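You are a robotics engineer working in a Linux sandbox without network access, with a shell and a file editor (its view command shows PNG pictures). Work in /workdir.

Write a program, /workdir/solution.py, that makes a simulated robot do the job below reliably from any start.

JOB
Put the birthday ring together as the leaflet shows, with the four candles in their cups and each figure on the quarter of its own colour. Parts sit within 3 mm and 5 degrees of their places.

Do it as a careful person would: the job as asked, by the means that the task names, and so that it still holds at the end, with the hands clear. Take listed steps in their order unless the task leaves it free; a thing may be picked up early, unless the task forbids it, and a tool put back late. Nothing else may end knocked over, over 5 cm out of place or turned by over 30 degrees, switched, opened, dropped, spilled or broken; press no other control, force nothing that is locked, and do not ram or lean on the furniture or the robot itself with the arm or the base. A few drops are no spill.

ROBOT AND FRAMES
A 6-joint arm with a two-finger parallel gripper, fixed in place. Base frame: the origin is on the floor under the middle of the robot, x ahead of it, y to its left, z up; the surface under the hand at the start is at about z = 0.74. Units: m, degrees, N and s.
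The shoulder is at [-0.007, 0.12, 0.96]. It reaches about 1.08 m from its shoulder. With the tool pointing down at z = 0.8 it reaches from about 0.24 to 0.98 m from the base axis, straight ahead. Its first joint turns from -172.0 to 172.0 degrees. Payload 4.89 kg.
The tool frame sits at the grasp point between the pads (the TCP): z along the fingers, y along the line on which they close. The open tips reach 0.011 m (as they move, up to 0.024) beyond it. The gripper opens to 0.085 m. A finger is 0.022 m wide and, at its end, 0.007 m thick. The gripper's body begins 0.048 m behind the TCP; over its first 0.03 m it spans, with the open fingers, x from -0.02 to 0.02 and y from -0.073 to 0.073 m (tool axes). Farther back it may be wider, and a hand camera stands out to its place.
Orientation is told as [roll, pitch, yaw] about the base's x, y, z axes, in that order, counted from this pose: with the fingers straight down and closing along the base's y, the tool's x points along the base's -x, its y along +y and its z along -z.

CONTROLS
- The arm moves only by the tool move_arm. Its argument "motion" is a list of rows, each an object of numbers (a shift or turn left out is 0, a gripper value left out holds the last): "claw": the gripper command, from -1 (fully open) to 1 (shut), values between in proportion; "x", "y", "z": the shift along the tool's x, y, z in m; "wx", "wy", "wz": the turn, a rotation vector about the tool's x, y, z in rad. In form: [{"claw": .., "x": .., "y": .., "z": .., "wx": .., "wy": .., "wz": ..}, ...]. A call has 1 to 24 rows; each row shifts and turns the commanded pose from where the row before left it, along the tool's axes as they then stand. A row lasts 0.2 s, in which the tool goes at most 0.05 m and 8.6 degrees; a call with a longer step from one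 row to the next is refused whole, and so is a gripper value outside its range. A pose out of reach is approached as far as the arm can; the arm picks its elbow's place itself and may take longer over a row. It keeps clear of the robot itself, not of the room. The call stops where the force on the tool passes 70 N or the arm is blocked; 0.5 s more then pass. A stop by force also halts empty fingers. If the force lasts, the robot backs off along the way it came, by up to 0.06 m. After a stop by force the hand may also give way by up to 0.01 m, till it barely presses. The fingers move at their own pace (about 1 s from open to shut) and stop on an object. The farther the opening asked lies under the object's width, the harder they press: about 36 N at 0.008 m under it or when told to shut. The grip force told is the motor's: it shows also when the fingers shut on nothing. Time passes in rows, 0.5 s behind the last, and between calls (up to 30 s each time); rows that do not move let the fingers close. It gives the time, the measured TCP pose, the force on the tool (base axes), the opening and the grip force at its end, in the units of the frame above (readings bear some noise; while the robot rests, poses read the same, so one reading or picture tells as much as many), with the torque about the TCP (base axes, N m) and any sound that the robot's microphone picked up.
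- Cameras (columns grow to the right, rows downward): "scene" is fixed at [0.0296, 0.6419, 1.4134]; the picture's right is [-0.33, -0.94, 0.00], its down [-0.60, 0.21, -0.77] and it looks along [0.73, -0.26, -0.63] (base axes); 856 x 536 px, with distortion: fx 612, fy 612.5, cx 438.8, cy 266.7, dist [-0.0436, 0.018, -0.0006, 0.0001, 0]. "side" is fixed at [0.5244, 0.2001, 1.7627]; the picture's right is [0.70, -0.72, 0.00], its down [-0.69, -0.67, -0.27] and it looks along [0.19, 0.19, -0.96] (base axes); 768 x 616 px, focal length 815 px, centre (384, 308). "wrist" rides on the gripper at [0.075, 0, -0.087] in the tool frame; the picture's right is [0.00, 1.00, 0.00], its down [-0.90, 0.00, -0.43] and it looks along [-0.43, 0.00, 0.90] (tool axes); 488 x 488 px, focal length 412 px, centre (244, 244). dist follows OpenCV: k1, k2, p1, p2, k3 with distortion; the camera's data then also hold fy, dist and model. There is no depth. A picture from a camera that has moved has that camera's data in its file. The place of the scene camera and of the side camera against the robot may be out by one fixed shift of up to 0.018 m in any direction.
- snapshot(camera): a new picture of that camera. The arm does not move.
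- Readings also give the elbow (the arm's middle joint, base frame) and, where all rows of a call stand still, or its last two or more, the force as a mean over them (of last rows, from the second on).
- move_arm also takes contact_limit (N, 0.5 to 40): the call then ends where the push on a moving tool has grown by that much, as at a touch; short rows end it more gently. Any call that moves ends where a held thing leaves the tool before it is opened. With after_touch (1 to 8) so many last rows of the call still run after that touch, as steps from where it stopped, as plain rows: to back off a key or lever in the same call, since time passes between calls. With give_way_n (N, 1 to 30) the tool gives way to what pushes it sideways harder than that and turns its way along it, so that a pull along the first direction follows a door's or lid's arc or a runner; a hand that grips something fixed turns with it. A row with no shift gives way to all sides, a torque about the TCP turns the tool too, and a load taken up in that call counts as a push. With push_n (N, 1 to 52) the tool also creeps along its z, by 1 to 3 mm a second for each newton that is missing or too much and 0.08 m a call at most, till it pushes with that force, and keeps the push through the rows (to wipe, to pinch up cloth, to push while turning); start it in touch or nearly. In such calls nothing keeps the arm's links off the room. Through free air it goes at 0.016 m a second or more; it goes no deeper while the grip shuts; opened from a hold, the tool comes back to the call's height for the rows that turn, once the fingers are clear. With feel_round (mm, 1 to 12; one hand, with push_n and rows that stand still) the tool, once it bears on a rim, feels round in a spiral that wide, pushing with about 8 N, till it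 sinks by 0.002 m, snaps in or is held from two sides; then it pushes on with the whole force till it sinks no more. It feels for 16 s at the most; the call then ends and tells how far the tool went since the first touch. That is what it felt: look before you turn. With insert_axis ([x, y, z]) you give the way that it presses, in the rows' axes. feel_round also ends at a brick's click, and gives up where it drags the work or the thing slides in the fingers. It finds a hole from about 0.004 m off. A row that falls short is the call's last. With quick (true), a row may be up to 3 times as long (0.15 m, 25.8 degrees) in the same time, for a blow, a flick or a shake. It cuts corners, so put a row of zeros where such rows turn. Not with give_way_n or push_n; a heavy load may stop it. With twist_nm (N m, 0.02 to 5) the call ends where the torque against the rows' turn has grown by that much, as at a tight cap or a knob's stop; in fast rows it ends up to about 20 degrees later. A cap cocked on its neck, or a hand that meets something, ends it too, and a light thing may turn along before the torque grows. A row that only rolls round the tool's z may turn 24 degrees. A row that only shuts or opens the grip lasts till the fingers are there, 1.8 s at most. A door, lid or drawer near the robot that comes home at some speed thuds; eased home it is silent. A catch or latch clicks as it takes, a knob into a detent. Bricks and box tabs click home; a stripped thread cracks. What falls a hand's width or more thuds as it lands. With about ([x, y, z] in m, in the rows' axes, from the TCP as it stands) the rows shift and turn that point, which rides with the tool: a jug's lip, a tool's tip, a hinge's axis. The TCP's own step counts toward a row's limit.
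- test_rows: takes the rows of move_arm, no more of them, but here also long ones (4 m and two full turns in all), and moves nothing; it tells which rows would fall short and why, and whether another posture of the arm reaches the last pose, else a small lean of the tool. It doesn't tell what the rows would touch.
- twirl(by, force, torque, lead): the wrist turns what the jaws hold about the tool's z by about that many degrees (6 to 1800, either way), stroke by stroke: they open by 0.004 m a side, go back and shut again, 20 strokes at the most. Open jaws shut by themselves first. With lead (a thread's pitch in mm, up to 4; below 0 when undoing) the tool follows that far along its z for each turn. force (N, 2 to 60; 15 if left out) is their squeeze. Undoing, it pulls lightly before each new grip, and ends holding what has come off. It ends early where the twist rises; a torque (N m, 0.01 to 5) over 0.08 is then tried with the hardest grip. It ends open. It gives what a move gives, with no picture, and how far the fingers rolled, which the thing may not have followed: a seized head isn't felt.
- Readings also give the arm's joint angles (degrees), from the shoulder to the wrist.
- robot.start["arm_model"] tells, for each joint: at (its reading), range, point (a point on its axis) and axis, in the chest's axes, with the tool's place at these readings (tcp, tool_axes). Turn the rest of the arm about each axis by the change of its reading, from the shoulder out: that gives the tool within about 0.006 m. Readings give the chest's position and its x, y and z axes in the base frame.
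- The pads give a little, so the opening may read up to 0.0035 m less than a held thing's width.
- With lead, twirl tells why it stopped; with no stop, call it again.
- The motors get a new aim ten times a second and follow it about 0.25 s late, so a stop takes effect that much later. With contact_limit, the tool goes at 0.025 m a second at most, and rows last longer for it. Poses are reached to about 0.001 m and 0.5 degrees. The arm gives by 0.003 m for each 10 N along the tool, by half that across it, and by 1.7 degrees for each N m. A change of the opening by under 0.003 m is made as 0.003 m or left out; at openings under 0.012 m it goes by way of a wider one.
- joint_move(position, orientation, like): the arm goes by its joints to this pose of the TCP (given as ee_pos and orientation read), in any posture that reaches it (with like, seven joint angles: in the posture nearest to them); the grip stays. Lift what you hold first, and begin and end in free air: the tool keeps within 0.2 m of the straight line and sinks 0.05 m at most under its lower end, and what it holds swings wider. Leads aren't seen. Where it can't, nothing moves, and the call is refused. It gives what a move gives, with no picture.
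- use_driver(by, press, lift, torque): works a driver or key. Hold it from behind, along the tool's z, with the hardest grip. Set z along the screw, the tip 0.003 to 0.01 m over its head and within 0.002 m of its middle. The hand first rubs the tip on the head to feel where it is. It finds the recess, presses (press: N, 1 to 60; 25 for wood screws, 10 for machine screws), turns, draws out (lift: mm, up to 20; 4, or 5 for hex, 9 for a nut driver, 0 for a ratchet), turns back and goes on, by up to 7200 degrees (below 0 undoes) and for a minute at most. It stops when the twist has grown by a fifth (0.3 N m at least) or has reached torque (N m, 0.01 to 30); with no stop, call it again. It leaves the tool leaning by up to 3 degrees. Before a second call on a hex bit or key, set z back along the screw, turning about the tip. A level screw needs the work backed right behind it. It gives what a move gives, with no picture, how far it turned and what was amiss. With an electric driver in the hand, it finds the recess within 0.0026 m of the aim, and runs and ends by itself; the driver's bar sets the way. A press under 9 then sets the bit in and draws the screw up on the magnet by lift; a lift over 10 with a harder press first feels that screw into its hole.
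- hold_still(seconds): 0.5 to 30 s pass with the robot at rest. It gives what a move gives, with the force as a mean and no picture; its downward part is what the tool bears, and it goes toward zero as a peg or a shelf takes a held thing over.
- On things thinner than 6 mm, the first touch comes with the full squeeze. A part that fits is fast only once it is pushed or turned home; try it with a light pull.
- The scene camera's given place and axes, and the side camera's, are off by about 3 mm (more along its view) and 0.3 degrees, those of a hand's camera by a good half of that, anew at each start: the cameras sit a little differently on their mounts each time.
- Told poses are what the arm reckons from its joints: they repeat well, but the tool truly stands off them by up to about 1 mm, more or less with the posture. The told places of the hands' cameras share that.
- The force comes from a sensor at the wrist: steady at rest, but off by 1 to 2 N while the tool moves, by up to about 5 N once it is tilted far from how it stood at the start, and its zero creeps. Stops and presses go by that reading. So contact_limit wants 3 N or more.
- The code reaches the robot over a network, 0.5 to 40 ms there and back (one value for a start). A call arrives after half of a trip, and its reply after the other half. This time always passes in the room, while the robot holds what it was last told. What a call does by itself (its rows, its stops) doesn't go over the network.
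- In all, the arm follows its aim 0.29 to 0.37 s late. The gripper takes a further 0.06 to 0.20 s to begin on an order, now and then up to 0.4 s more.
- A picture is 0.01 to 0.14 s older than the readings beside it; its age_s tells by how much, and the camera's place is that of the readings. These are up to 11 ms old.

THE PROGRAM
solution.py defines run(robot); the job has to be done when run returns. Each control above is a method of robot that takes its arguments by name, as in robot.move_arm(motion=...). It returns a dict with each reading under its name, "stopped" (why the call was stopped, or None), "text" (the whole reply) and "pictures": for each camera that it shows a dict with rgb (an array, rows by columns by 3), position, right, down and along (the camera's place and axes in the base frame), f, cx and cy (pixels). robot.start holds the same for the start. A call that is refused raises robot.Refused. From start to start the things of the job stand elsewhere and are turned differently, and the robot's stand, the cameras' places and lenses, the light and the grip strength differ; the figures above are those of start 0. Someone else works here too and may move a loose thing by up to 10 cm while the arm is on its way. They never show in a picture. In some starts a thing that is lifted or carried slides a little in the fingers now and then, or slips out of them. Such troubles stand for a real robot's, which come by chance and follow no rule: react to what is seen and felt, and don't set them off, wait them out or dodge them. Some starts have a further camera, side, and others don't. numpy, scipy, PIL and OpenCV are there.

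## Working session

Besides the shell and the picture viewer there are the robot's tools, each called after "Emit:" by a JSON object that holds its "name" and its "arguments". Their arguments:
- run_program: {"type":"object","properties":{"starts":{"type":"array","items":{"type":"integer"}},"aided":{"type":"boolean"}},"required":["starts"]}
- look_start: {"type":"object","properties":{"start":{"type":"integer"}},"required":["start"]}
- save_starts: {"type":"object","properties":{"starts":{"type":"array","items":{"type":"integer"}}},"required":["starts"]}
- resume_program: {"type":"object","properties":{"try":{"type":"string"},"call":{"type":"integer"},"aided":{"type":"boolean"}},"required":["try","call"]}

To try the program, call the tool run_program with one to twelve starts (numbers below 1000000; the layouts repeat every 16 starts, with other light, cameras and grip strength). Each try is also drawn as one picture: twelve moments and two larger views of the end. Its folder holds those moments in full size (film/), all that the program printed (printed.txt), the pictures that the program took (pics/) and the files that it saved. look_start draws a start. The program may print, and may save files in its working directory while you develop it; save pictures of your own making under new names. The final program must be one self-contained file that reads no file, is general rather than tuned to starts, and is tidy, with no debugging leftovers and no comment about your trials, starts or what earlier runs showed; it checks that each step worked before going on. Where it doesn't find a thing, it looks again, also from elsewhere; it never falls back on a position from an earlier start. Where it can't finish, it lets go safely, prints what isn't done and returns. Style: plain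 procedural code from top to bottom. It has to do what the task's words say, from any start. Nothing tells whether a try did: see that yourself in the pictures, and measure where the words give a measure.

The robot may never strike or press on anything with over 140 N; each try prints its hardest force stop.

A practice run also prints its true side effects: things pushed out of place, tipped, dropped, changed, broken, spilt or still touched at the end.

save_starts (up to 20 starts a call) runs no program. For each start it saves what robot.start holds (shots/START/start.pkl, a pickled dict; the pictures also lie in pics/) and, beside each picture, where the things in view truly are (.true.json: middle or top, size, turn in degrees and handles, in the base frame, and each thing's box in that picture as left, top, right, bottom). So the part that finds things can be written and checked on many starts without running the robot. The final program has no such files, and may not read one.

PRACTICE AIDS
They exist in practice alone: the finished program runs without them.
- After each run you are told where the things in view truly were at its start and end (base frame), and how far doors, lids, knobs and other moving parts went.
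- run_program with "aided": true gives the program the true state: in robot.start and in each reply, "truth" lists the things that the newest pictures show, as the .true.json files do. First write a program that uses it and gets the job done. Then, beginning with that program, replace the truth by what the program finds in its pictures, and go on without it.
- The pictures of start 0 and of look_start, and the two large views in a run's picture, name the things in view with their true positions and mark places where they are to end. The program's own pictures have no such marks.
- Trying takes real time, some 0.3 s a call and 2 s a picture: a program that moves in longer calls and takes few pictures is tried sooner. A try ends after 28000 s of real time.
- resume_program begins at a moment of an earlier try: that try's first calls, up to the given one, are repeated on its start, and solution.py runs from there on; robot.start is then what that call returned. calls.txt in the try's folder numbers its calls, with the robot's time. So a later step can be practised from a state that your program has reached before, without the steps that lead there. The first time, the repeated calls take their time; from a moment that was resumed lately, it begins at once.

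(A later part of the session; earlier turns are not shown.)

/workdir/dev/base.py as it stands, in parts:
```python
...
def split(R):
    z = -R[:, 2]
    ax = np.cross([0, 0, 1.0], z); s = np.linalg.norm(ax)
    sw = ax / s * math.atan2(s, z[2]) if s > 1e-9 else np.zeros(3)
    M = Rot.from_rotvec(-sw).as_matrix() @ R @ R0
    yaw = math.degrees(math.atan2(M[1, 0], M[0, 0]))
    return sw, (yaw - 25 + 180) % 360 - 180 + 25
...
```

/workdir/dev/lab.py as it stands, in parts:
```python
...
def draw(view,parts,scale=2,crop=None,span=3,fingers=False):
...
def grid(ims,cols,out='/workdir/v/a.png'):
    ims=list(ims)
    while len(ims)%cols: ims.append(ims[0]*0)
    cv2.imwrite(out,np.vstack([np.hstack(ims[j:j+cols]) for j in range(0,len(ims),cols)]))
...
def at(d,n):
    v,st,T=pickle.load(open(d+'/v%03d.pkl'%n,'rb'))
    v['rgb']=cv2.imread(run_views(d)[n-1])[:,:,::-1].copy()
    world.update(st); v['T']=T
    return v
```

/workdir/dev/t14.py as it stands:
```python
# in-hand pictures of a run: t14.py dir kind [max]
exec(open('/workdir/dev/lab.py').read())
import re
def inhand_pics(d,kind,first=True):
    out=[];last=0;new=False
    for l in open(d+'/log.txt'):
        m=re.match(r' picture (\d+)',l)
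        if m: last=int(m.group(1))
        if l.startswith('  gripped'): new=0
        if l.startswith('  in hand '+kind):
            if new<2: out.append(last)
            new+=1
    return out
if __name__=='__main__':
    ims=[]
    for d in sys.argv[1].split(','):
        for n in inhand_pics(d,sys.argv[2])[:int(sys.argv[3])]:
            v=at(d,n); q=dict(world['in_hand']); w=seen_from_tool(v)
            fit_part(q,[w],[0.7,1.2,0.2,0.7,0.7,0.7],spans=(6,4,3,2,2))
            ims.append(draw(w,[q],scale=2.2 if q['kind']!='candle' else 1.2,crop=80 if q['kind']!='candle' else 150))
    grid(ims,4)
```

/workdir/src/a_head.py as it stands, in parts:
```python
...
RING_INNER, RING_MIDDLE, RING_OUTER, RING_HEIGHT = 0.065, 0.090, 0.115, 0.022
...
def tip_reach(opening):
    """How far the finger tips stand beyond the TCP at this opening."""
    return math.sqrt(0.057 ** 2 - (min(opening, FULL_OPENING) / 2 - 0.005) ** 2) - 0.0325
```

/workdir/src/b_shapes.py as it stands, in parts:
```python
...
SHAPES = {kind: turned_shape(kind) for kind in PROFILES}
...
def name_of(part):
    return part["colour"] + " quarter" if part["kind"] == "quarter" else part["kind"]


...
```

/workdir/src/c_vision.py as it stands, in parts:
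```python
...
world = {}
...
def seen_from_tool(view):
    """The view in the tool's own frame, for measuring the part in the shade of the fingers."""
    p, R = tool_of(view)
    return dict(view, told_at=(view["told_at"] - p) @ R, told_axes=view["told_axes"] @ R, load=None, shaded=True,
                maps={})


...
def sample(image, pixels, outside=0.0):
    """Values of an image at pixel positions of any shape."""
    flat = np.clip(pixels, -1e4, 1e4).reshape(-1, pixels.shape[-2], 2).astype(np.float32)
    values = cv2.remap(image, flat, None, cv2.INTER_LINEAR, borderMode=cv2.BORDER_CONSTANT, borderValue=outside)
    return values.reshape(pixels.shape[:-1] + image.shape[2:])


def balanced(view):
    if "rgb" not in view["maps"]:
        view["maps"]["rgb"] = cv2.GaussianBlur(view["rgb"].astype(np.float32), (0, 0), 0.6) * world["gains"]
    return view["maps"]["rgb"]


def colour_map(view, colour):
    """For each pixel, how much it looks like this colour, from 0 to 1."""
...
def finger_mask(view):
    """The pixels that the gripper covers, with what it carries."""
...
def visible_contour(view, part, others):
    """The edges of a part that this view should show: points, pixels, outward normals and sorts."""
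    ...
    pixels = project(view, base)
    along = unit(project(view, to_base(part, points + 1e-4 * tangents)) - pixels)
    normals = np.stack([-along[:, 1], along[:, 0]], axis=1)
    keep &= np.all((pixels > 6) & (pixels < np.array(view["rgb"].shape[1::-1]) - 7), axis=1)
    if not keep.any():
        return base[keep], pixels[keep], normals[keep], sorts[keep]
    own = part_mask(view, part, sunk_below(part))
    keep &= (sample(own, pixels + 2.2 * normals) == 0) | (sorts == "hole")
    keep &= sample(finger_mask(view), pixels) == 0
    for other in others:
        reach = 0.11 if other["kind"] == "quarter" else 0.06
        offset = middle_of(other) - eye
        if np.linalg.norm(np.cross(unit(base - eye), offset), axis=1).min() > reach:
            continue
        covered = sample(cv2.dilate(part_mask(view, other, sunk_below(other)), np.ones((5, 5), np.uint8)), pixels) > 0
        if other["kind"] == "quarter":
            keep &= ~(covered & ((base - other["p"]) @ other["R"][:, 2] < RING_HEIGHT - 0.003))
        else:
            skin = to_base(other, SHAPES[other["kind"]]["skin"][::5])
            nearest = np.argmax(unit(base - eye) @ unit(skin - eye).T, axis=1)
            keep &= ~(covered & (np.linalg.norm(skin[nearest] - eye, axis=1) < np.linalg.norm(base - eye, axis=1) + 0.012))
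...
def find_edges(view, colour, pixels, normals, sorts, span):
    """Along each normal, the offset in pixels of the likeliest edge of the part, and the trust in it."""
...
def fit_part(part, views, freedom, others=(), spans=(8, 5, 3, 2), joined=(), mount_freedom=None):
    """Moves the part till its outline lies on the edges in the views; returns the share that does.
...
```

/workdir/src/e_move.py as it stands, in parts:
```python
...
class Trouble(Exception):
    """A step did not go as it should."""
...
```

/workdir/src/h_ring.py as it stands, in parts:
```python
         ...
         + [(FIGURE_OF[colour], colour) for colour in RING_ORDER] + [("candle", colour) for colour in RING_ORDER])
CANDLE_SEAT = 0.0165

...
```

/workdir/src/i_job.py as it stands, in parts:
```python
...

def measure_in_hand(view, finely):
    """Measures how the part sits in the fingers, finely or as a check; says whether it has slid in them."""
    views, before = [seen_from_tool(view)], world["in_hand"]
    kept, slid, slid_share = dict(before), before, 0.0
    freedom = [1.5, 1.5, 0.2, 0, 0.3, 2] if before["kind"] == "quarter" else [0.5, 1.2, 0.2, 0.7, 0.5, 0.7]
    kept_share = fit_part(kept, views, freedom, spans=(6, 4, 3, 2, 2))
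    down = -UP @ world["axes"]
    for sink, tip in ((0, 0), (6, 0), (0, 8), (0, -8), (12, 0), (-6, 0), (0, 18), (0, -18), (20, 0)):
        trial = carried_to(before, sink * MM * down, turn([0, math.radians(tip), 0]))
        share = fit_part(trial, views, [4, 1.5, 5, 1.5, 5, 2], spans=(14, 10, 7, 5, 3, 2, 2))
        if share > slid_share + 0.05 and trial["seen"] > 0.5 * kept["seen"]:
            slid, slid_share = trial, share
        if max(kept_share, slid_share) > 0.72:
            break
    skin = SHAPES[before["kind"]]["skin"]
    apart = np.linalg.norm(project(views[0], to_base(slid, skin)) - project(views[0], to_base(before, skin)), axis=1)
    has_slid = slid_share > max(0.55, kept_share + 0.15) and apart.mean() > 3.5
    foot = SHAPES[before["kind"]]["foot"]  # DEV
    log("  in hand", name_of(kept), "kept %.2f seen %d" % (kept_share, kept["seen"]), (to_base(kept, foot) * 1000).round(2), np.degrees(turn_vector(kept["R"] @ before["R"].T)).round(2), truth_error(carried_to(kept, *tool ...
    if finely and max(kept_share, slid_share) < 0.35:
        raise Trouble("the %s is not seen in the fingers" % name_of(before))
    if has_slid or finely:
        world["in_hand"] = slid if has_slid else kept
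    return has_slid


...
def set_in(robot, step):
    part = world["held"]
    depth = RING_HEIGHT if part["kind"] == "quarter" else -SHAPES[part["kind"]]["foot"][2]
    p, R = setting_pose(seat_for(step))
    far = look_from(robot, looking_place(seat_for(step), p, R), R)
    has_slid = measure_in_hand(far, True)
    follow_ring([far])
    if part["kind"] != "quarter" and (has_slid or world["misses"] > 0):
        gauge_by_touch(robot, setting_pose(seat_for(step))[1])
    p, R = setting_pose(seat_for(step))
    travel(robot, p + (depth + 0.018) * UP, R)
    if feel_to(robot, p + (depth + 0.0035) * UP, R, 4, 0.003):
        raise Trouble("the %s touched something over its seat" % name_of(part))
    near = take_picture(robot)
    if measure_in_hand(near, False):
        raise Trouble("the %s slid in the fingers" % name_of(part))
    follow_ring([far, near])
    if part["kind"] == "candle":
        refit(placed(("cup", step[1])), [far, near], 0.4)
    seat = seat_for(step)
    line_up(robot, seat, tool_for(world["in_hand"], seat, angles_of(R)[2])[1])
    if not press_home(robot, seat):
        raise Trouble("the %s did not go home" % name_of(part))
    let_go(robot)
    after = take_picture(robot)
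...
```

```bash
cd /workdir && ls runs | tail -20 && cat dev/lab.py && cat dev/t17.py && cat dev/t16.py && for s in 3 13 5 6; do echo == $s; grep -E "STEP|SET|FELT|in hand|gripped|gauged|TROUBLE|  seat" runs/013_start$s/log.txt | grep -n -A40 "STEP (.candle" | head -24 | cut -c1-260; done
```

```text
004_start4
005_start4
006_start4
007_start0
007_start11
007_start12
007_start13
007_start2
007_start9
008_start13
009_start13
010_start13
010_start3
011_start3
012_start13
012_start3
013_start13
013_start3
013_start5
013_start6
import sys,pickle,glob,json,time,os
src=''.join(open(f).read() for f in sorted(glob.glob('/workdir/src/*.py')))
exec(compile(src,'all_src','exec'))
open('/workdir/dev/all_src','w').write(src)
np.set_printoptions(precision=4,suppress=True,linewidth=160)
world.update(mount=np.zeros(6),gains=np.ones(3,np.float32),table=0.74)
def load(f,opening=0.085):
    return make_view(pickle.load(open(f,'rb'))['pictures']['wrist'],opening)
def true_quarter(t,colour):
    R=about_z(t['yaw']); c=np.array(t['centre'])
    return new_part('quarter',colour,c-R@np.array([0,0.0805,0.011]),R)
def draw(view,parts,scale=2,crop=None,span=3,fingers=False):
    im=cv2.resize(np.ascontiguousarray(view['rgb'][:,:,::-1]),None,fx=scale,fy=scale,interpolation=cv2.INTER_CUBIC)
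    if fingers:
        cs,_=cv2.findContours(cv2.resize(finger_mask(view),None,fx=scale,fy=scale),cv2.RETR_LIST,cv2.CHAIN_APPROX_NONE); cv2.drawContours(im,cs,-1,(255,255,0),1)
    for part in parts:
        pts,px,n,s=visible_contour(view,part,[o for o in parts if o is not part])
        if not len(px): continue
        m,t=find_edges(view,part['colour'],px,n,s,span)
        for a,b,c in zip(px,m,t):
            cv2.circle(im,tuple(int(v) for v in ((a+0.5)*scale-0.5)*8),8 if scale>1.2 else 4,(255,255,255) if abs(b)<1.2 and c>0.1 else (255,0,255),-1,shift=3)
    if crop is not None:
        c=(project(view,middle_of(parts[0]))*scale).astype(int); h=int(crop*scale)
        im=cv2.copyMakeBorder(im,h,h,h,h,0); c=np.clip(c,0,488*scale-1).astype(int); im=im[c[1]:c[1]+2*h,c[0]:c[0]+2*h]
    return im
def grid(ims,cols,out='/workdir/v/a.png'):
    ims=list(ims)
    while len(ims)%cols: ims.append(ims[0]*0)
    cv2.imwrite(out,np.vstack([np.hstack(ims[j:j+cols]) for j in range(0,len(ims),cols)]))
def true_parts(T):
    out=[]; cols=iter(RING_ORDER)
    for t in T:
        k=t['name'].split()[-1]
        if k=='quarter': out.append(true_quarter(t,next(cols))); continue
        pr=SHAPES[k]['profile']; a=np.radians(t['tilt'])
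        q=new_part(k,COLOUR_OF[k],np.array(t['centre'])-SHAPES[k]['middle'],np.eye(3)); q['sunk']=t['foot_top_z'][0]>0.743; q['tilt']=t['tilt']
        out.append(q)
    return out
def run_views(d):
    pics=sorted(glob.glob(d+'/pics/*_wrist.png'),key=lambda p:int(os.path.basename(p).split('_')[0]))
    pics=[p for p in pics if not os.path.basename(p).startswith('000_')]
    return pics
def at(d,n):
    v,st,T=pickle.load(open(d+'/v%03d.pkl'%n,'rb'))
    v['rgb']=cv2.imread(run_views(d)[n-1])[:,:,::-1].copy()
    world.update(st); v['T']=T
    return v
exec(open('/workdir/dev/t14.py').read().split("if __name__")[0])
ims=[]
for d in sys.argv[1].split(','):
    for n in inhand_pics(d,'candle')[:int(sys.argv[2])]:
        v=at(d,n); q=dict(world['in_hand']); w=seen_from_tool(v)
        s=fit_part(q,[w],[0.5,1.2,0.2,0.7,0.5,0.7],spans=(6,4,3,2,2)); print(round(s,2),end=' ')
        im=draw(w,[q],scale=2.4,fingers=True); ims.append(im[330:1171,int(244*2.4)-90:int(244*2.4)+90])
grid(ims,8)
# in-hand statistics
exec(open('/workdir/dev/t14.py').read().split("if __name__")[0])
import re
for d in sys.argv[1].split(','):
  L=open(d+'/log.txt').read().split('\n'); last=0; G=None
  for l in L[:int(sys.argv[2])]:
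    m=re.match(r' picture (\d+)',l)
    if m: last=int(m.group(1))
    if l.startswith('  gripped'): G=None; cnt=0
    if l.startswith('  in hand') and 'quarter' not in l:
        v=at(d,last); cnt+=1
        if cnt>2: continue
        if G is None: G=dict(world['in_hand'])
        w=seen_from_tool(v); q=dict(G); foot=SHAPES[q['kind']]['foot']
        s=fit_part(q,[w],[0.7,1.2,0.2,0.7,0.7,0.7],spans=(6,4,3,2,2))
        f=dict(G); s2=fit_part(f,[w],[4,1.5,5,1.5,6,2],spans=(14,10,7,5,3,2,2))
        print('%-9s %d kept %.2f %s | free %.2f %s %s'%(q['kind'],cnt,s,((to_base(q,foot)-to_base(G,foot))*1000).round(1),s2,((to_base(f,foot)-to_base(G,foot))*1000).round(1),np.degrees(turn_vector(f['R']@G['R'].T)).round(1)))
== 3
77:STEP ('candle', 'red') candle p [0.8368 0.3996 0.759 ] tilt 0.0 yaw 19.66 cost 0.01 (30, 0, 0) True seat [0.6008 0.3538 0.7785] time 591.0 21
78-  gripped [ 0.78  0.   74.95] 0.0115
79-  in hand candle kept 0.99 seen 88 [ 0.66 -0.11 74.92] [ 0.11  0.07 -0.  ] TRUE err [-0.8 -0.1  0.2] tilt 0 yaw -63.0 | free 0.99 [ 1.5  -0.12 72.62] [ 0.15 -1.11  0.  ] apart 0.7 
80-  in hand candle kept 0.58 seen 88 [ 0.55 -0.35 74.91] [ 0.14 -0.04 -0.  ] TRUE err [-0.5  0.1  0.6] tilt 0 yaw -62.0 | free 0.58 [ 0.54 -0.36 74.54] [ 0.15 -0.32  0.  ] apart 0.5 
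81-SET candle 4 left [ -0.05  -0.43 -12.43] F [-0.1  0.3  0. ]
82-TROUBLE the candle does not sit home 622.1
83:STEP ('candle', 'red') candle p [0.7025 0.2628 0.759 ] tilt 0.0 yaw -5.68 cost 0.01 (15, 0, 0) True seat [0.6004 0.355  0.7785] time 780.7 31
84-  gripped [-0.53 -0.34 73.82] 0.0115
85-  in hand candle kept 1.00 seen 83 [-0.58 -0.21 73.8 ] [-0.2   0.07  0.  ] TRUE err [-0.1  0.9  0.2] tilt 0 yaw -46.0 | free 1.00 [ 0.23 -0.13 71.72] [-0.21 -1.01 -0.01] apart 0.7 
86-  in hand candle kept 0.33 seen 83 [-0.56 -0.73 73.79] [0.31 0.03 0.  ] TRUE err [-0.1 -0.2 -0.1] tilt 5 yaw -46.0 | free 0.61 [ 4.01 -0.28 72.34] [ 0.   3.9 -0. ] apart 5.7 SLID
87-TROUBLE the candle slid in the fingers 808.9
88-  in hand candle kept 0.99 seen 89 [ 4.34  0.04 72.32] [-0.21  0.2   0.01] TRUE err [-2.2 -0.1  0.6] tilt 1 yaw -46.0 | free 0.99 [ 4.97  0.07 70.79] [-0.2  -0.73  0.02] apart 1.3 
89-  gauged [0.7789473684210526, 0.9775280898876404] [ 4.    0.04 73.54] TRUE err [-0.2 -0.2  0.3] tilt 1 yaw -47.0
90-  in hand candle kept 0.52 seen 89 [ 4.01 -0.52 73.5 ] [ 0.67  0.13 -0.06] TRUE err [-0.8  0.1 -0.3] tilt 3 yaw -47.0 | free 0.60 [ 6.86 -0.19 72.33] [ 0.19  2.33 -0.05] apart 3.4 
91-SET candle 4 left [-0.16 -0.22 12.97] F [-0.1  0.3 -0.6]
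92-SET candle 10 left [-0.69 -0.25 11.06] F [-0.5  0.   0.5]
93-FELT left 0.26
94-TROUBLE the candle does not sit home 843.6
95:STEP ('candle', 'red') candle p [0.7921 0.354  0.759 ] tilt 0.0 yaw -27.87 cost 0.01 (30, 0, 0) True seat [0.6074 0.3564 0.7785] time 1003.2 42
96-  gripped [ 0.06  0.54 75.17] 0.0115
97-SET candle 4 left [0.14 0.44 0.4 ] F [-0.2  0.2  0.6]
== 13
76:STEP ('candle', 'red') candle p [0.6924 0.2102 0.759 ] tilt 0.0 yaw 47.53 cost 0.00 (15, 0, 0) True seat [0.6551 0.3737 0.7785] time 524.0 18
77-  gripped [ 0.54  0.78 74.95] 0.0116
78-  in hand candle kept 0.43 seen 92 [ 0.61  0.4  74.95] [-0.04  0.04  0.  ] TRUE err [-0.9  0.3  0.2] tilt 1 yaw 126.0 | free 0.59 [-1.88  2.88 77.11] [-0.99 -2.62 -0.11] apart 7.1 SLID
79-  gauged [0.6083916083916084, 0.4838709677419355] [-1.02  2.24 74.96] TRUE err [-1.8 -1.9 -0.5] tilt 2 yaw 126.0
80-  in hand candle kept 0.52 seen 143 [-1.03  2.17 74.96] [ 0.09 -0.   -0.  ] TRUE err [-2.3 -2.2 -0.1] tilt 1 yaw 126.0 | free 0.80 [-25.54   0.89  68.08] [  1.16 -17.05   0.4 ] apart 33.6 SLID
81-TROUBLE the candle slid in the fingers 562.5
82-  in hand candle kept 0.79 seen 119 [-25.55   0.98  68.08] [-0.04 -0.01 -0.01] TRUE err [-13.2  -3.3   0.9] tilt 17 yaw 124.0 | free 0.80 [-25.05   1.04  68.41] [-0.12  0.38 -0.04] apart 0.9 
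83-  gauged [0.6632653061224489, 0.7983193277310925] [-25.91   0.92  68.33] TRUE err [-13.3  -3.1   0.8] tilt 17 yaw 124.0
84-  in hand candle kept 0.82 seen 119 [-25.9    0.94  68.33] [-0.01 -0.01 -0.  ] TRUE err [-13.4  -2.9   0.9] tilt 17 yaw 124.0 | free 0.80 [-26.78   0.94  67.95] [-0.01 -0.66 -0.01] apart 1.2 
85-SET candle 4 left [-0.33 -0.38 -1.53] F [0.7 0.3 1.4]
86-TROUBLE the candle does not sit home 589.7
87:STEP ('candle', 'red') candle p [0.7383 0.2548 0.759 ] tilt 0.0 yaw 80.54 cost 0.01 (15, 0, 0) True seat [0.6551 0.3737 0.7785] time 758.6 30
88-  gripped [-0.15 -1.21 73.85] 0.0116
89-  in hand candle kept 0.75 seen 84 [ 0.11 -0.29 73.9 ] [-0.21 -0.07 -0.  ] TRUE err [-0.3  0.7 -0.4] tilt 0 yaw 126.0 | free 0.74 [ 0.32 -0.32 73.61] [-0.2  -0.22 -0.  ] apart 2.6 
90-  in hand candle kept 0.92 seen 85 [ 0.22 -0.53 73.9 ] [0.12 0.04 0.  ] TRUE err [-0.2  0.9 -0.1] tilt 0 yaw 126.0 | free 0.77 [ 3.77 -0.49 74.04] [ 0.09  2.3  -0.  ] apart 4.7 
91-SET candle 4 left [ -0.75   0.42 -12.44] F [0.2 0.5 1. ]
92-TROUBLE the candle does not sit home 804.9
93:STEP ('candle', 'red') candle p [0.7841 0.2992 0.759 ] tilt 0.0 yaw 113.78 cost 0.01 (15, 0, 0) True seat [0.6552 0.3737 0.7785] time 995.1 43
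94-  gripped [ 0.05 -0.46 72.64] 0.0116
95-SET candle 4 left [ 0.33  0.37 -0.2 ] F [ 0.6 -0.5  0.8]
== 5
79:STEP ('candle', 'red') candle p [0.8059 0.2323 0.759 ] tilt 0.0 yaw 80.75 cost 0.00 (15, 0, 0) True seat [0.6723 0.3386 0.7785] time 550.4 23
80-  gripped [ 0.85  0.33 74.88] 0.0117
81-  in hand candle kept 0.57 seen 96 [ 0.92  0.62 74.88] [-0.51  0.01  0.  ] TRUE err [ 0.5 -0.3  0.4] tilt 1 yaw 153.0 | free 0.65 [-19.04   2.83  73.64] [  0.53 -14.54   0.21] apart 26.0 
82-  in hand candle kept 0.73 seen 97 [ 0.98  0.59 74.87] [ 0.07  0.09 -0.  ] TRUE err [ 0.1 -0.6  0.6] tilt 0 yaw 153.0 | free 0.74 [ 4.23  0.44 74.76] [ 0.17  2.03 -0.01] apart 3.9 
83-SET candle 4 left [  0.05   0.78 -12.4 ] F [1.  0.4 1.5]
84-TROUBLE the candle does not sit home 588.8
85-  seat beehive p [0.5098 0.3029 0.7635] tilt 0.4 yaw -177.49 share 0.75 seen 425 [0.05 0.12 1.49] TRUE err [ 0.7 -0.1  1.1] tilt 0 yaw -115.0
86-  seat spruce p [0.583  0.1982 0.7626] tilt 0.5 yaw -56.76 share 0.66 seen 185 [-0.1   0.17  0.59] TRUE err [ 0.1 -0.   1.2] tilt 0 yaw 33.0
87:STEP ('candle', 'red') candle p [0.8527 0.2751 0.759 ] tilt 0.0 yaw 88.00 cost 0.01 (15, 0, 0) True seat [0.6725 0.3383 0.7785] time 750.5 35
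88-  gripped [ 0.31 -0.62 75.38] 0.0117
89-  in hand candle kept 0.68 seen 94 [ 0.39  0.09 75.41] [-0.36 -0.12  0.  ] TRUE err [-0.3  0.2 -0. ] tilt 1 yaw 153.0 | free 0.68 [ 0.45  0.11 75.24] [-0.36 -0.26  0.  ] apart 1.5 
90-  in hand candle kept 0.47 seen 105 [ 0.37 -1.04 75.41] [ 0.14 -0.02 -0.  ] TRUE err [ 0.3  1.5 -0.2] tilt 8 yaw 153.0 | free 0.75 [ 5.66  0.94 77.2 ] [-0.5   0.9   0.05] apart 14.9 SLID
91-TROUBLE the candle slid in the fingers 784.2
92-  in hand candle kept 0.15 seen 108 [ 5.65 -0.13 77.2 ] [ 0.13  0.   -0.  ] TRUE err [ 4.2  3.3 -1.9] tilt 9 yaw 153.0 | free 0.65 [-7.78  0.22 74.27] [ -0.34 -10.98  -0.05] apart 17.5 SLID
93-  gauged [0.547945205479452, 0.8375] [-8.53 -0.06 75.07] TRUE err [ 0.2  0.9 -0.3] tilt 2 yaw 153.0
94-  in hand candle kept 0.34 seen 94 [-8.51  1.59 75.06] [-0.34  0.01 -0.06] TRUE err [ 1.   0.2 -0.9] tilt 6 yaw 153.0 | free 0.89 [-36.36  -1.3   64.61] [  1.22 -20.88   0.98] apart 37.6 SLID
95-TROUBLE the candle slid in the fingers 801.6
96-  in hand candle kept 0.79 seen 70 [-36.29  -1.27  64.6 ] [ 0.09 -0.04  0.05] TRUE err [-9.2 -5.4 -1.6] tilt 15 yaw 152.0 | free 0.78 [-36.35  -1.33  64.66] [ 0.19 -0.19  0.21] apart 1.0 
97-  gauged [0.1744186046511628, 0.803030303030303] [-35.    -1.24  62.91] TRUE err [-8.8 -5.8  0. ] tilt 14 yaw 151.0
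98-TROUBLE the candle touched something over its seat 819.6
99-  in hand candle kept 0.17 seen 66 [-34.98  -0.88  62.91] [-0.04  0.01 -0.02] TRUE err [-6.4 -4.3  0.7] tilt 14 yaw 151.0 | free 0.79 [-34.21  -0.43  74.79] [ 0.04 -5.73  0.17] apart 40.0 SLID
100-  gauged [0.10752688172043011, 0.8901098901098901] [-28.99  -0.61  67.39] TRUE err [3.4 1.6 0.4] tilt 8 yaw 151.0
101-  in hand candle kept 0.60 seen 182 [-28.74  -0.5   67.46] [-0.16  0.09 -0.12] TRUE err [3.2 1.7 0.7] tilt 8 yaw 151.0 | free 0.86 [-32.29  -0.57  72.37] [-0.26  0.21 -0.31] apart 1.4 
102-SET candle 4 left [-0.4  -0.63 11.53] F [-0.3  0.4  2.9]
== 6
76:STEP ('candle', 'red') candle p [0.8234 0.2112 0.759 ] tilt 0.0 yaw 63.19 cost 0.00 (15, 0, 0) True seat [0.7186 0.3143 0.7785] time 515.0 19
77-  gripped [ 0.18 -0.13 74.83] 0.0115
78-  in hand candle kept 0.69 seen 88 [ 0.14 -0.04 74.82] [-0.03  0.03  0.  ] TRUE err [0.1 0.7 0.4] tilt 0 yaw -40.0 | free 0.92 [-1.53  0.38 76.24] [-0.28  0.19 -0.  ] apart 2.3 
79-  in hand candle kept 0.54 seen 90 [ 0.1  -0.55 74.81] [ 0.28 -0.02  0.  ] TRUE err [0.1 0.2 0. ] tilt 0 yaw -40.0 | free 0.63 [ 5.29 -0.26 74.95] [0.1  3.39 0.02] apart 6.4 
80-SET candle 4 left [  0.15   0.37 -11.49] F [0.4 0.4 0. ]
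81-TROUBLE the candle does not sit home 551.6
82-  seat beehive p [0.5516 0.3215 0.7639] tilt 0.8 yaw -10.00 share 0.57 seen 297 [-0.22  0.17  1.92] TRUE err [0.8 0.5 1.5] tilt 0 yaw -130.0
83:STEP ('candle', 'red') candle p [0.8701 0.2555 0.759 ] tilt 0.0 yaw 54.72 cost 0.00 (15, 0, 0) True seat [0.7187 0.3137 0.7785] time 718.9 31
84-  gripped [ 0.57 -0.03 73.43] 0.0115
85-  in hand candle kept 0.96 seen 85 [ 0.32  0.4  73.38] [-0.34  0.02 -0.  ] TRUE err [-0.1  0.5 -0.5] tilt 0 yaw -42.0 | free 0.98 [ 1.27  0.26 70.73] [-0.32 -1.37 -0.02] apart 1.0 
86-  in hand candle kept 0.31 seen 112 [ 0.29  1.54 73.37] [ 0.33  0.06 -0.  ] TRUE err [-0.2  1.6 -0.1] tilt 7 yaw -42.0 | free 0.57 [-7.95  1.49 70.02] [-0.63 -4.48 -0.05] apart 18.1 SLID
87-TROUBLE the candle slid in the fingers 748.7
88-  in hand candle kept 0.67 seen 76 [-7.95  1.39 70.03] [0.07 0.01 0.01] TRUE err [4.9 3.1 2.9] tilt 12 yaw -42.0 | free 0.97 [ 7.98  0.06 69.41] [ 0.88  9.02 -0.2 ] apart 20.3 SLID
89-  gauged [0.6730769230769231, 0.5591397849462365] [ 6.17  0.26 73.33] TRUE err [-4.5 -1.9 -0.4] tilt 3 yaw -41.0
90-TROUBLE the candle touched something over its seat 766.1
91-  in hand candle kept 0.52 seen 104 [ 6.2   0.58 73.33] [-0.26  0.02 -0.  ] TRUE err [-5.  -0.9  0.5] tilt 13 yaw -42.0 | free 0.85 [12.6   0.02 67.66] [ 0.39  7.18 -0.09] apart 14.7 SLID
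92-  gauged [0.5416666666666666, 0.4838709677419355] [-1.02  1.41 88.37] TRUE err [  3.2   2.4 -14.5] tilt 6 yaw -42.0
93-  in hand candle kept 0.17 seen 121 [-1.01  1.35 88.37] [ 0.01  0.   -0.  ] TRUE err [  2.4   1.4 -15. ] tilt 13 yaw -42.0 | free 0.41 [ 2.16 -0.94 94.63] [ 1.03  1.82 -0.04] apart 14.3 
94-SET candle 4 left [-0.41 -0.56 -4.65] F [-0.5  0.4  0.3]
95-TROUBLE the candle does not sit home 790.7
96:STEP ('candle', 'red') candle p [0.9163 0.3002 0.759 ] tilt 0.0 yaw 81.51 cost 0.26 (15, 5, 0) True seat [0.7198 0.3142 0.7785] time 975.0 46
97-  gripped [ 6.32  0.1  73.97] 0.0115
98-SET candle 4 left [ 0.24 -0.29  0.  ] F [0.8 0.3 0.2]
```

```bash
cd /workdir && cat dev/t14.py && python3 dev/t17.py runs/013_start3,runs/013_start13,runs/013_start5,runs/013_start6 2
```

```text
# in-hand pictures of a run: t14.py dir kind [max]
exec(open('/workdir/dev/lab.py').read())
import re
def inhand_pics(d,kind,first=True):
    out=[];last=0;new=False
    for l in open(d+'/log.txt'):
        m=re.match(r' picture (\d+)',l)
        if m: last=int(m.group(1))
        if l.startswith('  gripped'): new=0
        if l.startswith('  in hand '+kind):
            if new<2: out.append(last)
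            new+=1
    return out
if __name__=='__main__':
    ims=[]
    for d in sys.argv[1].split(','):
        for n in inhand_pics(d,sys.argv[2])[:int(sys.argv[3])]:
            v=at(d,n); q=dict(world['in_hand']); w=seen_from_tool(v)
            fit_part(q,[w],[0.7,1.2,0.2,0.7,0.7,0.7],spans=(6,4,3,2,2))
            ims.append(draw(w,[q],scale=2.2 if q['kind']!='candle' else 1.2,crop=80 if q['kind']!='candle' else 150))
    grid(ims,4)
0.99 0.58 0.43 0.52 0.57 0.73 0.69 0.54 
```

View /workdir/v/a.png

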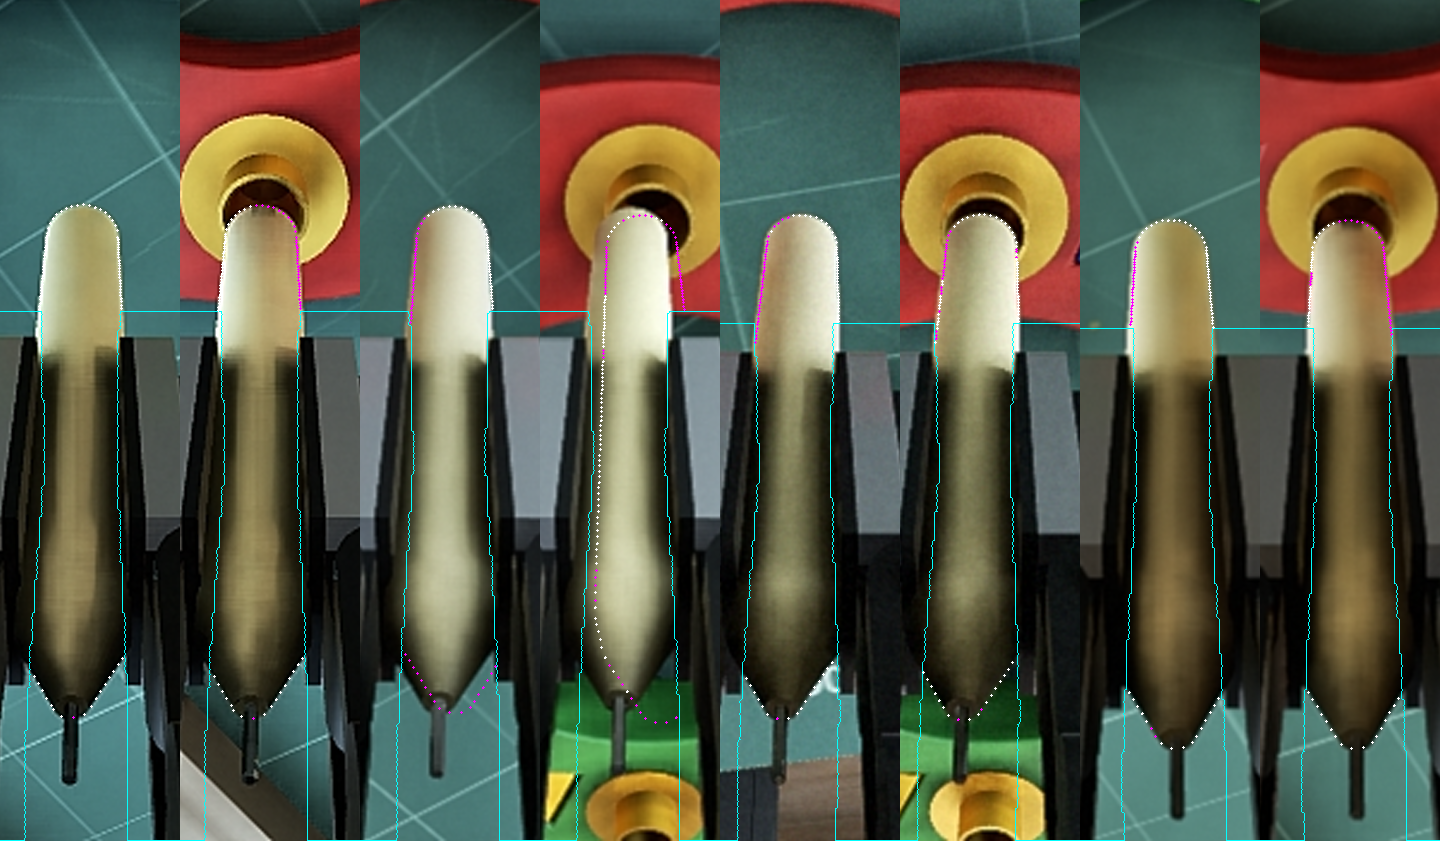

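```bash
cd /workdir && python3 - <<'E'
import re
def sub(f,a,b,n=1):
    s=open(f).read(); assert s.count(a)>=1,(f,a); open(f,'w').write(s.replace(a,b) if n==0 else s.replace(a,b,n))
sub('src/h_ring.py','CANDLE_SEAT = 0.0165','CANDLE_SEAT, CUP_RIM = 0.004, 0.012')
sub('src/c_vision.py','''    keep &= sample(finger_mask(view), pixels) == 0
''','''    keep &= sample(finger_mask(view), pixels) == 0
    if view.get("shaded") and part["kind"] == "candle":
        keep &= (base[:, 2] > tip_reach(view["opening"])) | (points[:, 2] > 0.074)
        sorts = np.where(points[:, 2] < 0.074, "pale", sorts)
''')
sub('src/i_job.py','''def measure_in_hand(view, finely):
    """Measures how the part sits in the fingers, finely or as a check; says whether it has slid in them."""''','''def measure_in_hand(view):
    """Measures how the part sits in the fingers; says whether it has slid in them."""''')
sub('src/i_job.py','''    kept_share = fit_part(kept, views, freedom, spans=(6, 4, 3, 2, 2))''','''    kept_share = fit_part(kept, views, freedom, spans=(10, 8, 6, 4, 3, 2, 2)[0 if before["kind"] == "candle" else 2:])''')
sub('src/i_job.py','''    if finely and max(kept_share, slid_share) < 0.35:''','''    if max(kept_share, slid_share) < 0.35:''')
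sub('src/i_job.py','''    if has_slid or finely:
        world["in_hand"] = slid if has_slid else kept
''','''    world["in_hand"] = slid if has_slid else kept
''')
sub('src/i_job.py','measure_in_hand(far, True)','measure_in_hand(far)')
sub('src/i_job.py','''    if measure_in_hand(near, False):
        raise Trouble("the %s slid in the fingers" % name_of(part))
''','')
sub('src/i_job.py','''    depth = RING_HEIGHT if part["kind"] == "quarter" else -SHAPES[part["kind"]]["foot"][2]
''','''    depth = RING_HEIGHT if part["kind"] == "quarter" else -SHAPES[part["kind"]]["foot"][2]
    depth += (CUP_RIM - CANDLE_SEAT) * (part["kind"] == "candle")
''')
E
cat > dev/t18.py <<'E'
# first far picture after each grip: measure_in_hand against truth. t18.py dirs kind
exec(open('/workdir/dev/lab.py').read())
import re
_TRUTH={}
def log(*a): print(' '.join(str(x) for x in a)[:230])
exec("def truth_error"+open('/workdir/dev/devhead.py').read().split("def truth_error")[1])
ims=[]
for d in sys.argv[1].split(','):
    last=0; new=False
    for l in open(d+'/log.txt'):
        m=re.match(r' picture (\d+)',l)
        if m: last=int(m.group(1))
        if l.startswith('  gripped'): new=True
        if l.startswith('  in hand') and new:
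            new=False
            if sys.argv[2] not in l[:30]: continue
            v=at(d,last); _TRUTH['now']=v['T'] or []
            measure_in_hand(v); w=seen_from_tool(v)
            im=draw(w,[world['in_hand']],scale=2); ims.append(im[250:976,488-70:488+70])
grid(ims,min(len(ims),10))
E
python3 dev/t18.py runs/013_start3,runs/013_start13,runs/013_start5,runs/013_start6 candle
```

```text
  in hand candle kept 0.99 seen 88 [ 0.66 -0.11 74.92] [ 0.11  0.07 -0.  ] TRUE err [-0.8 -0.1  0.2] tilt 0 yaw -63.0 | free 0.99 [ 1.5  -0.12 72.62] [ 0.15 -1.11  0.  ] apart 0.7 
  in hand candle kept 1.00 seen 83 [-0.58 -0.21 73.8 ] [-0.2   0.07  0.  ] TRUE err [-0.1  0.9  0.2] tilt 0 yaw -46.0 | free 1.00 [ 0.23 -0.13 71.72] [-0.21 -1.01 -0.01] apart 0.7 
  in hand candle kept 0.66 seen 92 [ 0.65  0.26 74.95] [0.06 0.05 0.  ] TRUE err [-0.9  0.4  0.2] tilt 1 yaw 126.0 | free 0.89 [ 0.81  0.28 74.33] [-0.64 -3.54 -0.05] apart 9.0 SLID
  in hand candle kept 0.98 seen 85 [ 0.15 -0.66 73.9 ] [-0.   -0.04 -0.  ] TRUE err [-0.3  0.8 -0.4] tilt 0 yaw 126.0 | free 0.98 [ 1.06 -0.52 71.93] [-0.08 -1.03 -0.  ] apart 2.8 
  in hand candle kept 0.90 seen 92 [ 0.98  0.19 74.89] [-0.26  0.03  0.  ] TRUE err [ 0.4 -0.1  0.4] tilt 1 yaw 153.0 | free 1.00 [ 2.04  0.4  72.41] [-0.33 -1.19 -0.01] apart 1.6 
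  in hand candle kept 1.00 seen 90 [ 0.45 -0.29 75.41] [-0.13 -0.09  0.  ] TRUE err [-0.4  0.4 -0. ] tilt 1 yaw 153.0 | free 0.99 [ 1.35 -0.13 73.34] [-0.19 -1.15 -0.  ] apart 1.8 
  in hand candle kept 0.98 seen 88 [ 0.19 -0.18 74.82] [0.05 0.05 0.  ] TRUE err [0.1 0.6 0.4] tilt 0 yaw -40.0 | free 0.97 [ 1.21 -0.33 72.3 ] [ 0.12 -1.31  0.  ] apart 1.1 
  in hand candle kept 0.98 seen 85 [ 0.31  0.1  73.38] [-0.2   0.05 -0.  ] TRUE err [ 0.   0.4 -0.5] tilt 0 yaw -42.0 | free 0.98 [ 1.3   0.25 70.66] [-0.31 -1.41 -0.01] apart 1.0 
```

View /workdir/v/a.png

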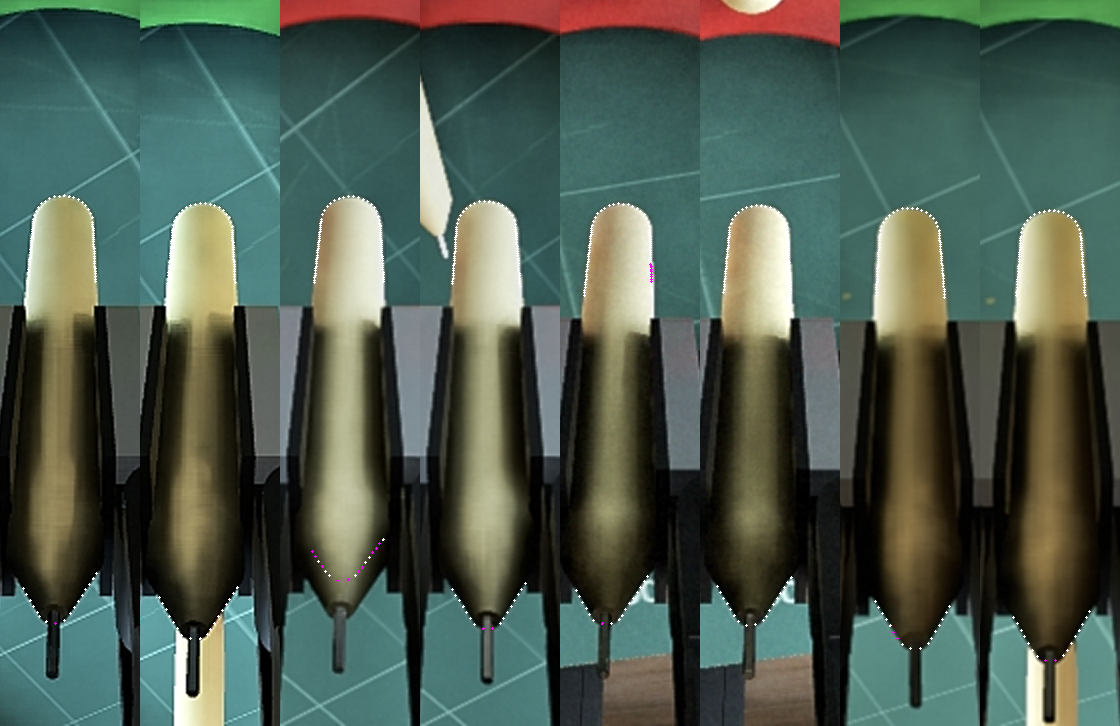

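```bash
cd /workdir && cat > dev/t19.py <<'E'
exec(open('/workdir/dev/t14.py').read().split("if __name__")[0])
d='runs/013_start13'
n=inhand_pics(d,'candle')[0]; v=at(d,n); w=seen_from_tool(v); q=dict(world['in_hand'])
im=balanced(w)
for r in (410,420,428):
    print(r,[tuple(int(x) for x in im[r,c]) for c in range(222,262,3)])
    print(colour_map(w,'cream')[r,222:262:3].round(1))
pts,px,nn,s=visible_contour(w,q,[])
m,t=find_edges(w,'cream',px,nn,s,10)
k=px[:,1]>380
print(np.c_[px[k],m[k],t[k]].round(1).tolist())
E
python3 dev/t19.py
```

```text
410 [(6, 6, 2), (20, 17, 8), (43, 40, 25), (80, 77, 54), (114, 112, 80), (138, 136, 100), (151, 149, 113), (148, 147, 114), (127, 126, 96), (88, 87, 64), (53, 52, 34), (25, 24, 13), (5, 12, 8), (57, 78, 75)]
[0.  0.  0.  0.4 1.  1.  1.  1.  1.  0.6 0.  0.  0.  0. ]
420 [(70, 105, 101), (45, 69, 65), (14, 15, 6), (43, 41, 25), (74, 72, 50), (101, 100, 72), (119, 118, 88), (116, 117, 90), (87, 87, 67), (49, 49, 33), (26, 39, 31), (76, 117, 112), (73, 119, 114), (77, 117, 112)]
[0.  0.  0.  0.  0.3 1.  1.  1.  0.6 0.  0.  0.  0.  0. ]
428 [(75, 122, 117), (74, 120, 115), (78, 121, 117), (22, 36, 27), (37, 36, 22), (55, 57, 46), (60, 62, 52), (45, 44, 28), (36, 45, 33), (90, 129, 124), (81, 127, 122), (75, 122, 118), (75, 122, 117), (77, 124, 119)]
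[0. 0. 0. 0. 0. 0. 0. 0. 0. 0. 0. 0. 0. 0.]
[[224.9, 406.9, -6.3, 1.0], [245.1, 434.1, -10.2, 0.0], [250.0, 433.9, -7.4, 0.0], [253.8, 431.8, -7.4, 0.0], [241.1, 432.2, -1.5, 0.1], [226.5, 409.8, -5.2, 1.0], [228.2, 412.4, -4.0, 1.0], [229.9, 415.1, -3.0, 1.0], [231.7, 417.9, -1.6, 1.0], [233.5, 420.7, -1.0, 1.0], [235.3, 423.6, -1.2, 1.0], [237.1, 426.5, -2.9, 1.0], [239.0, 429.5, -4.9, 0.0], [260.8, 420.4, -6.7, 1.0], [259.1, 423.3, -6.9, 0.8], [257.3, 426.3, -7.1, 0.3], [255.5, 429.3, -7.3, 0.0]]
```

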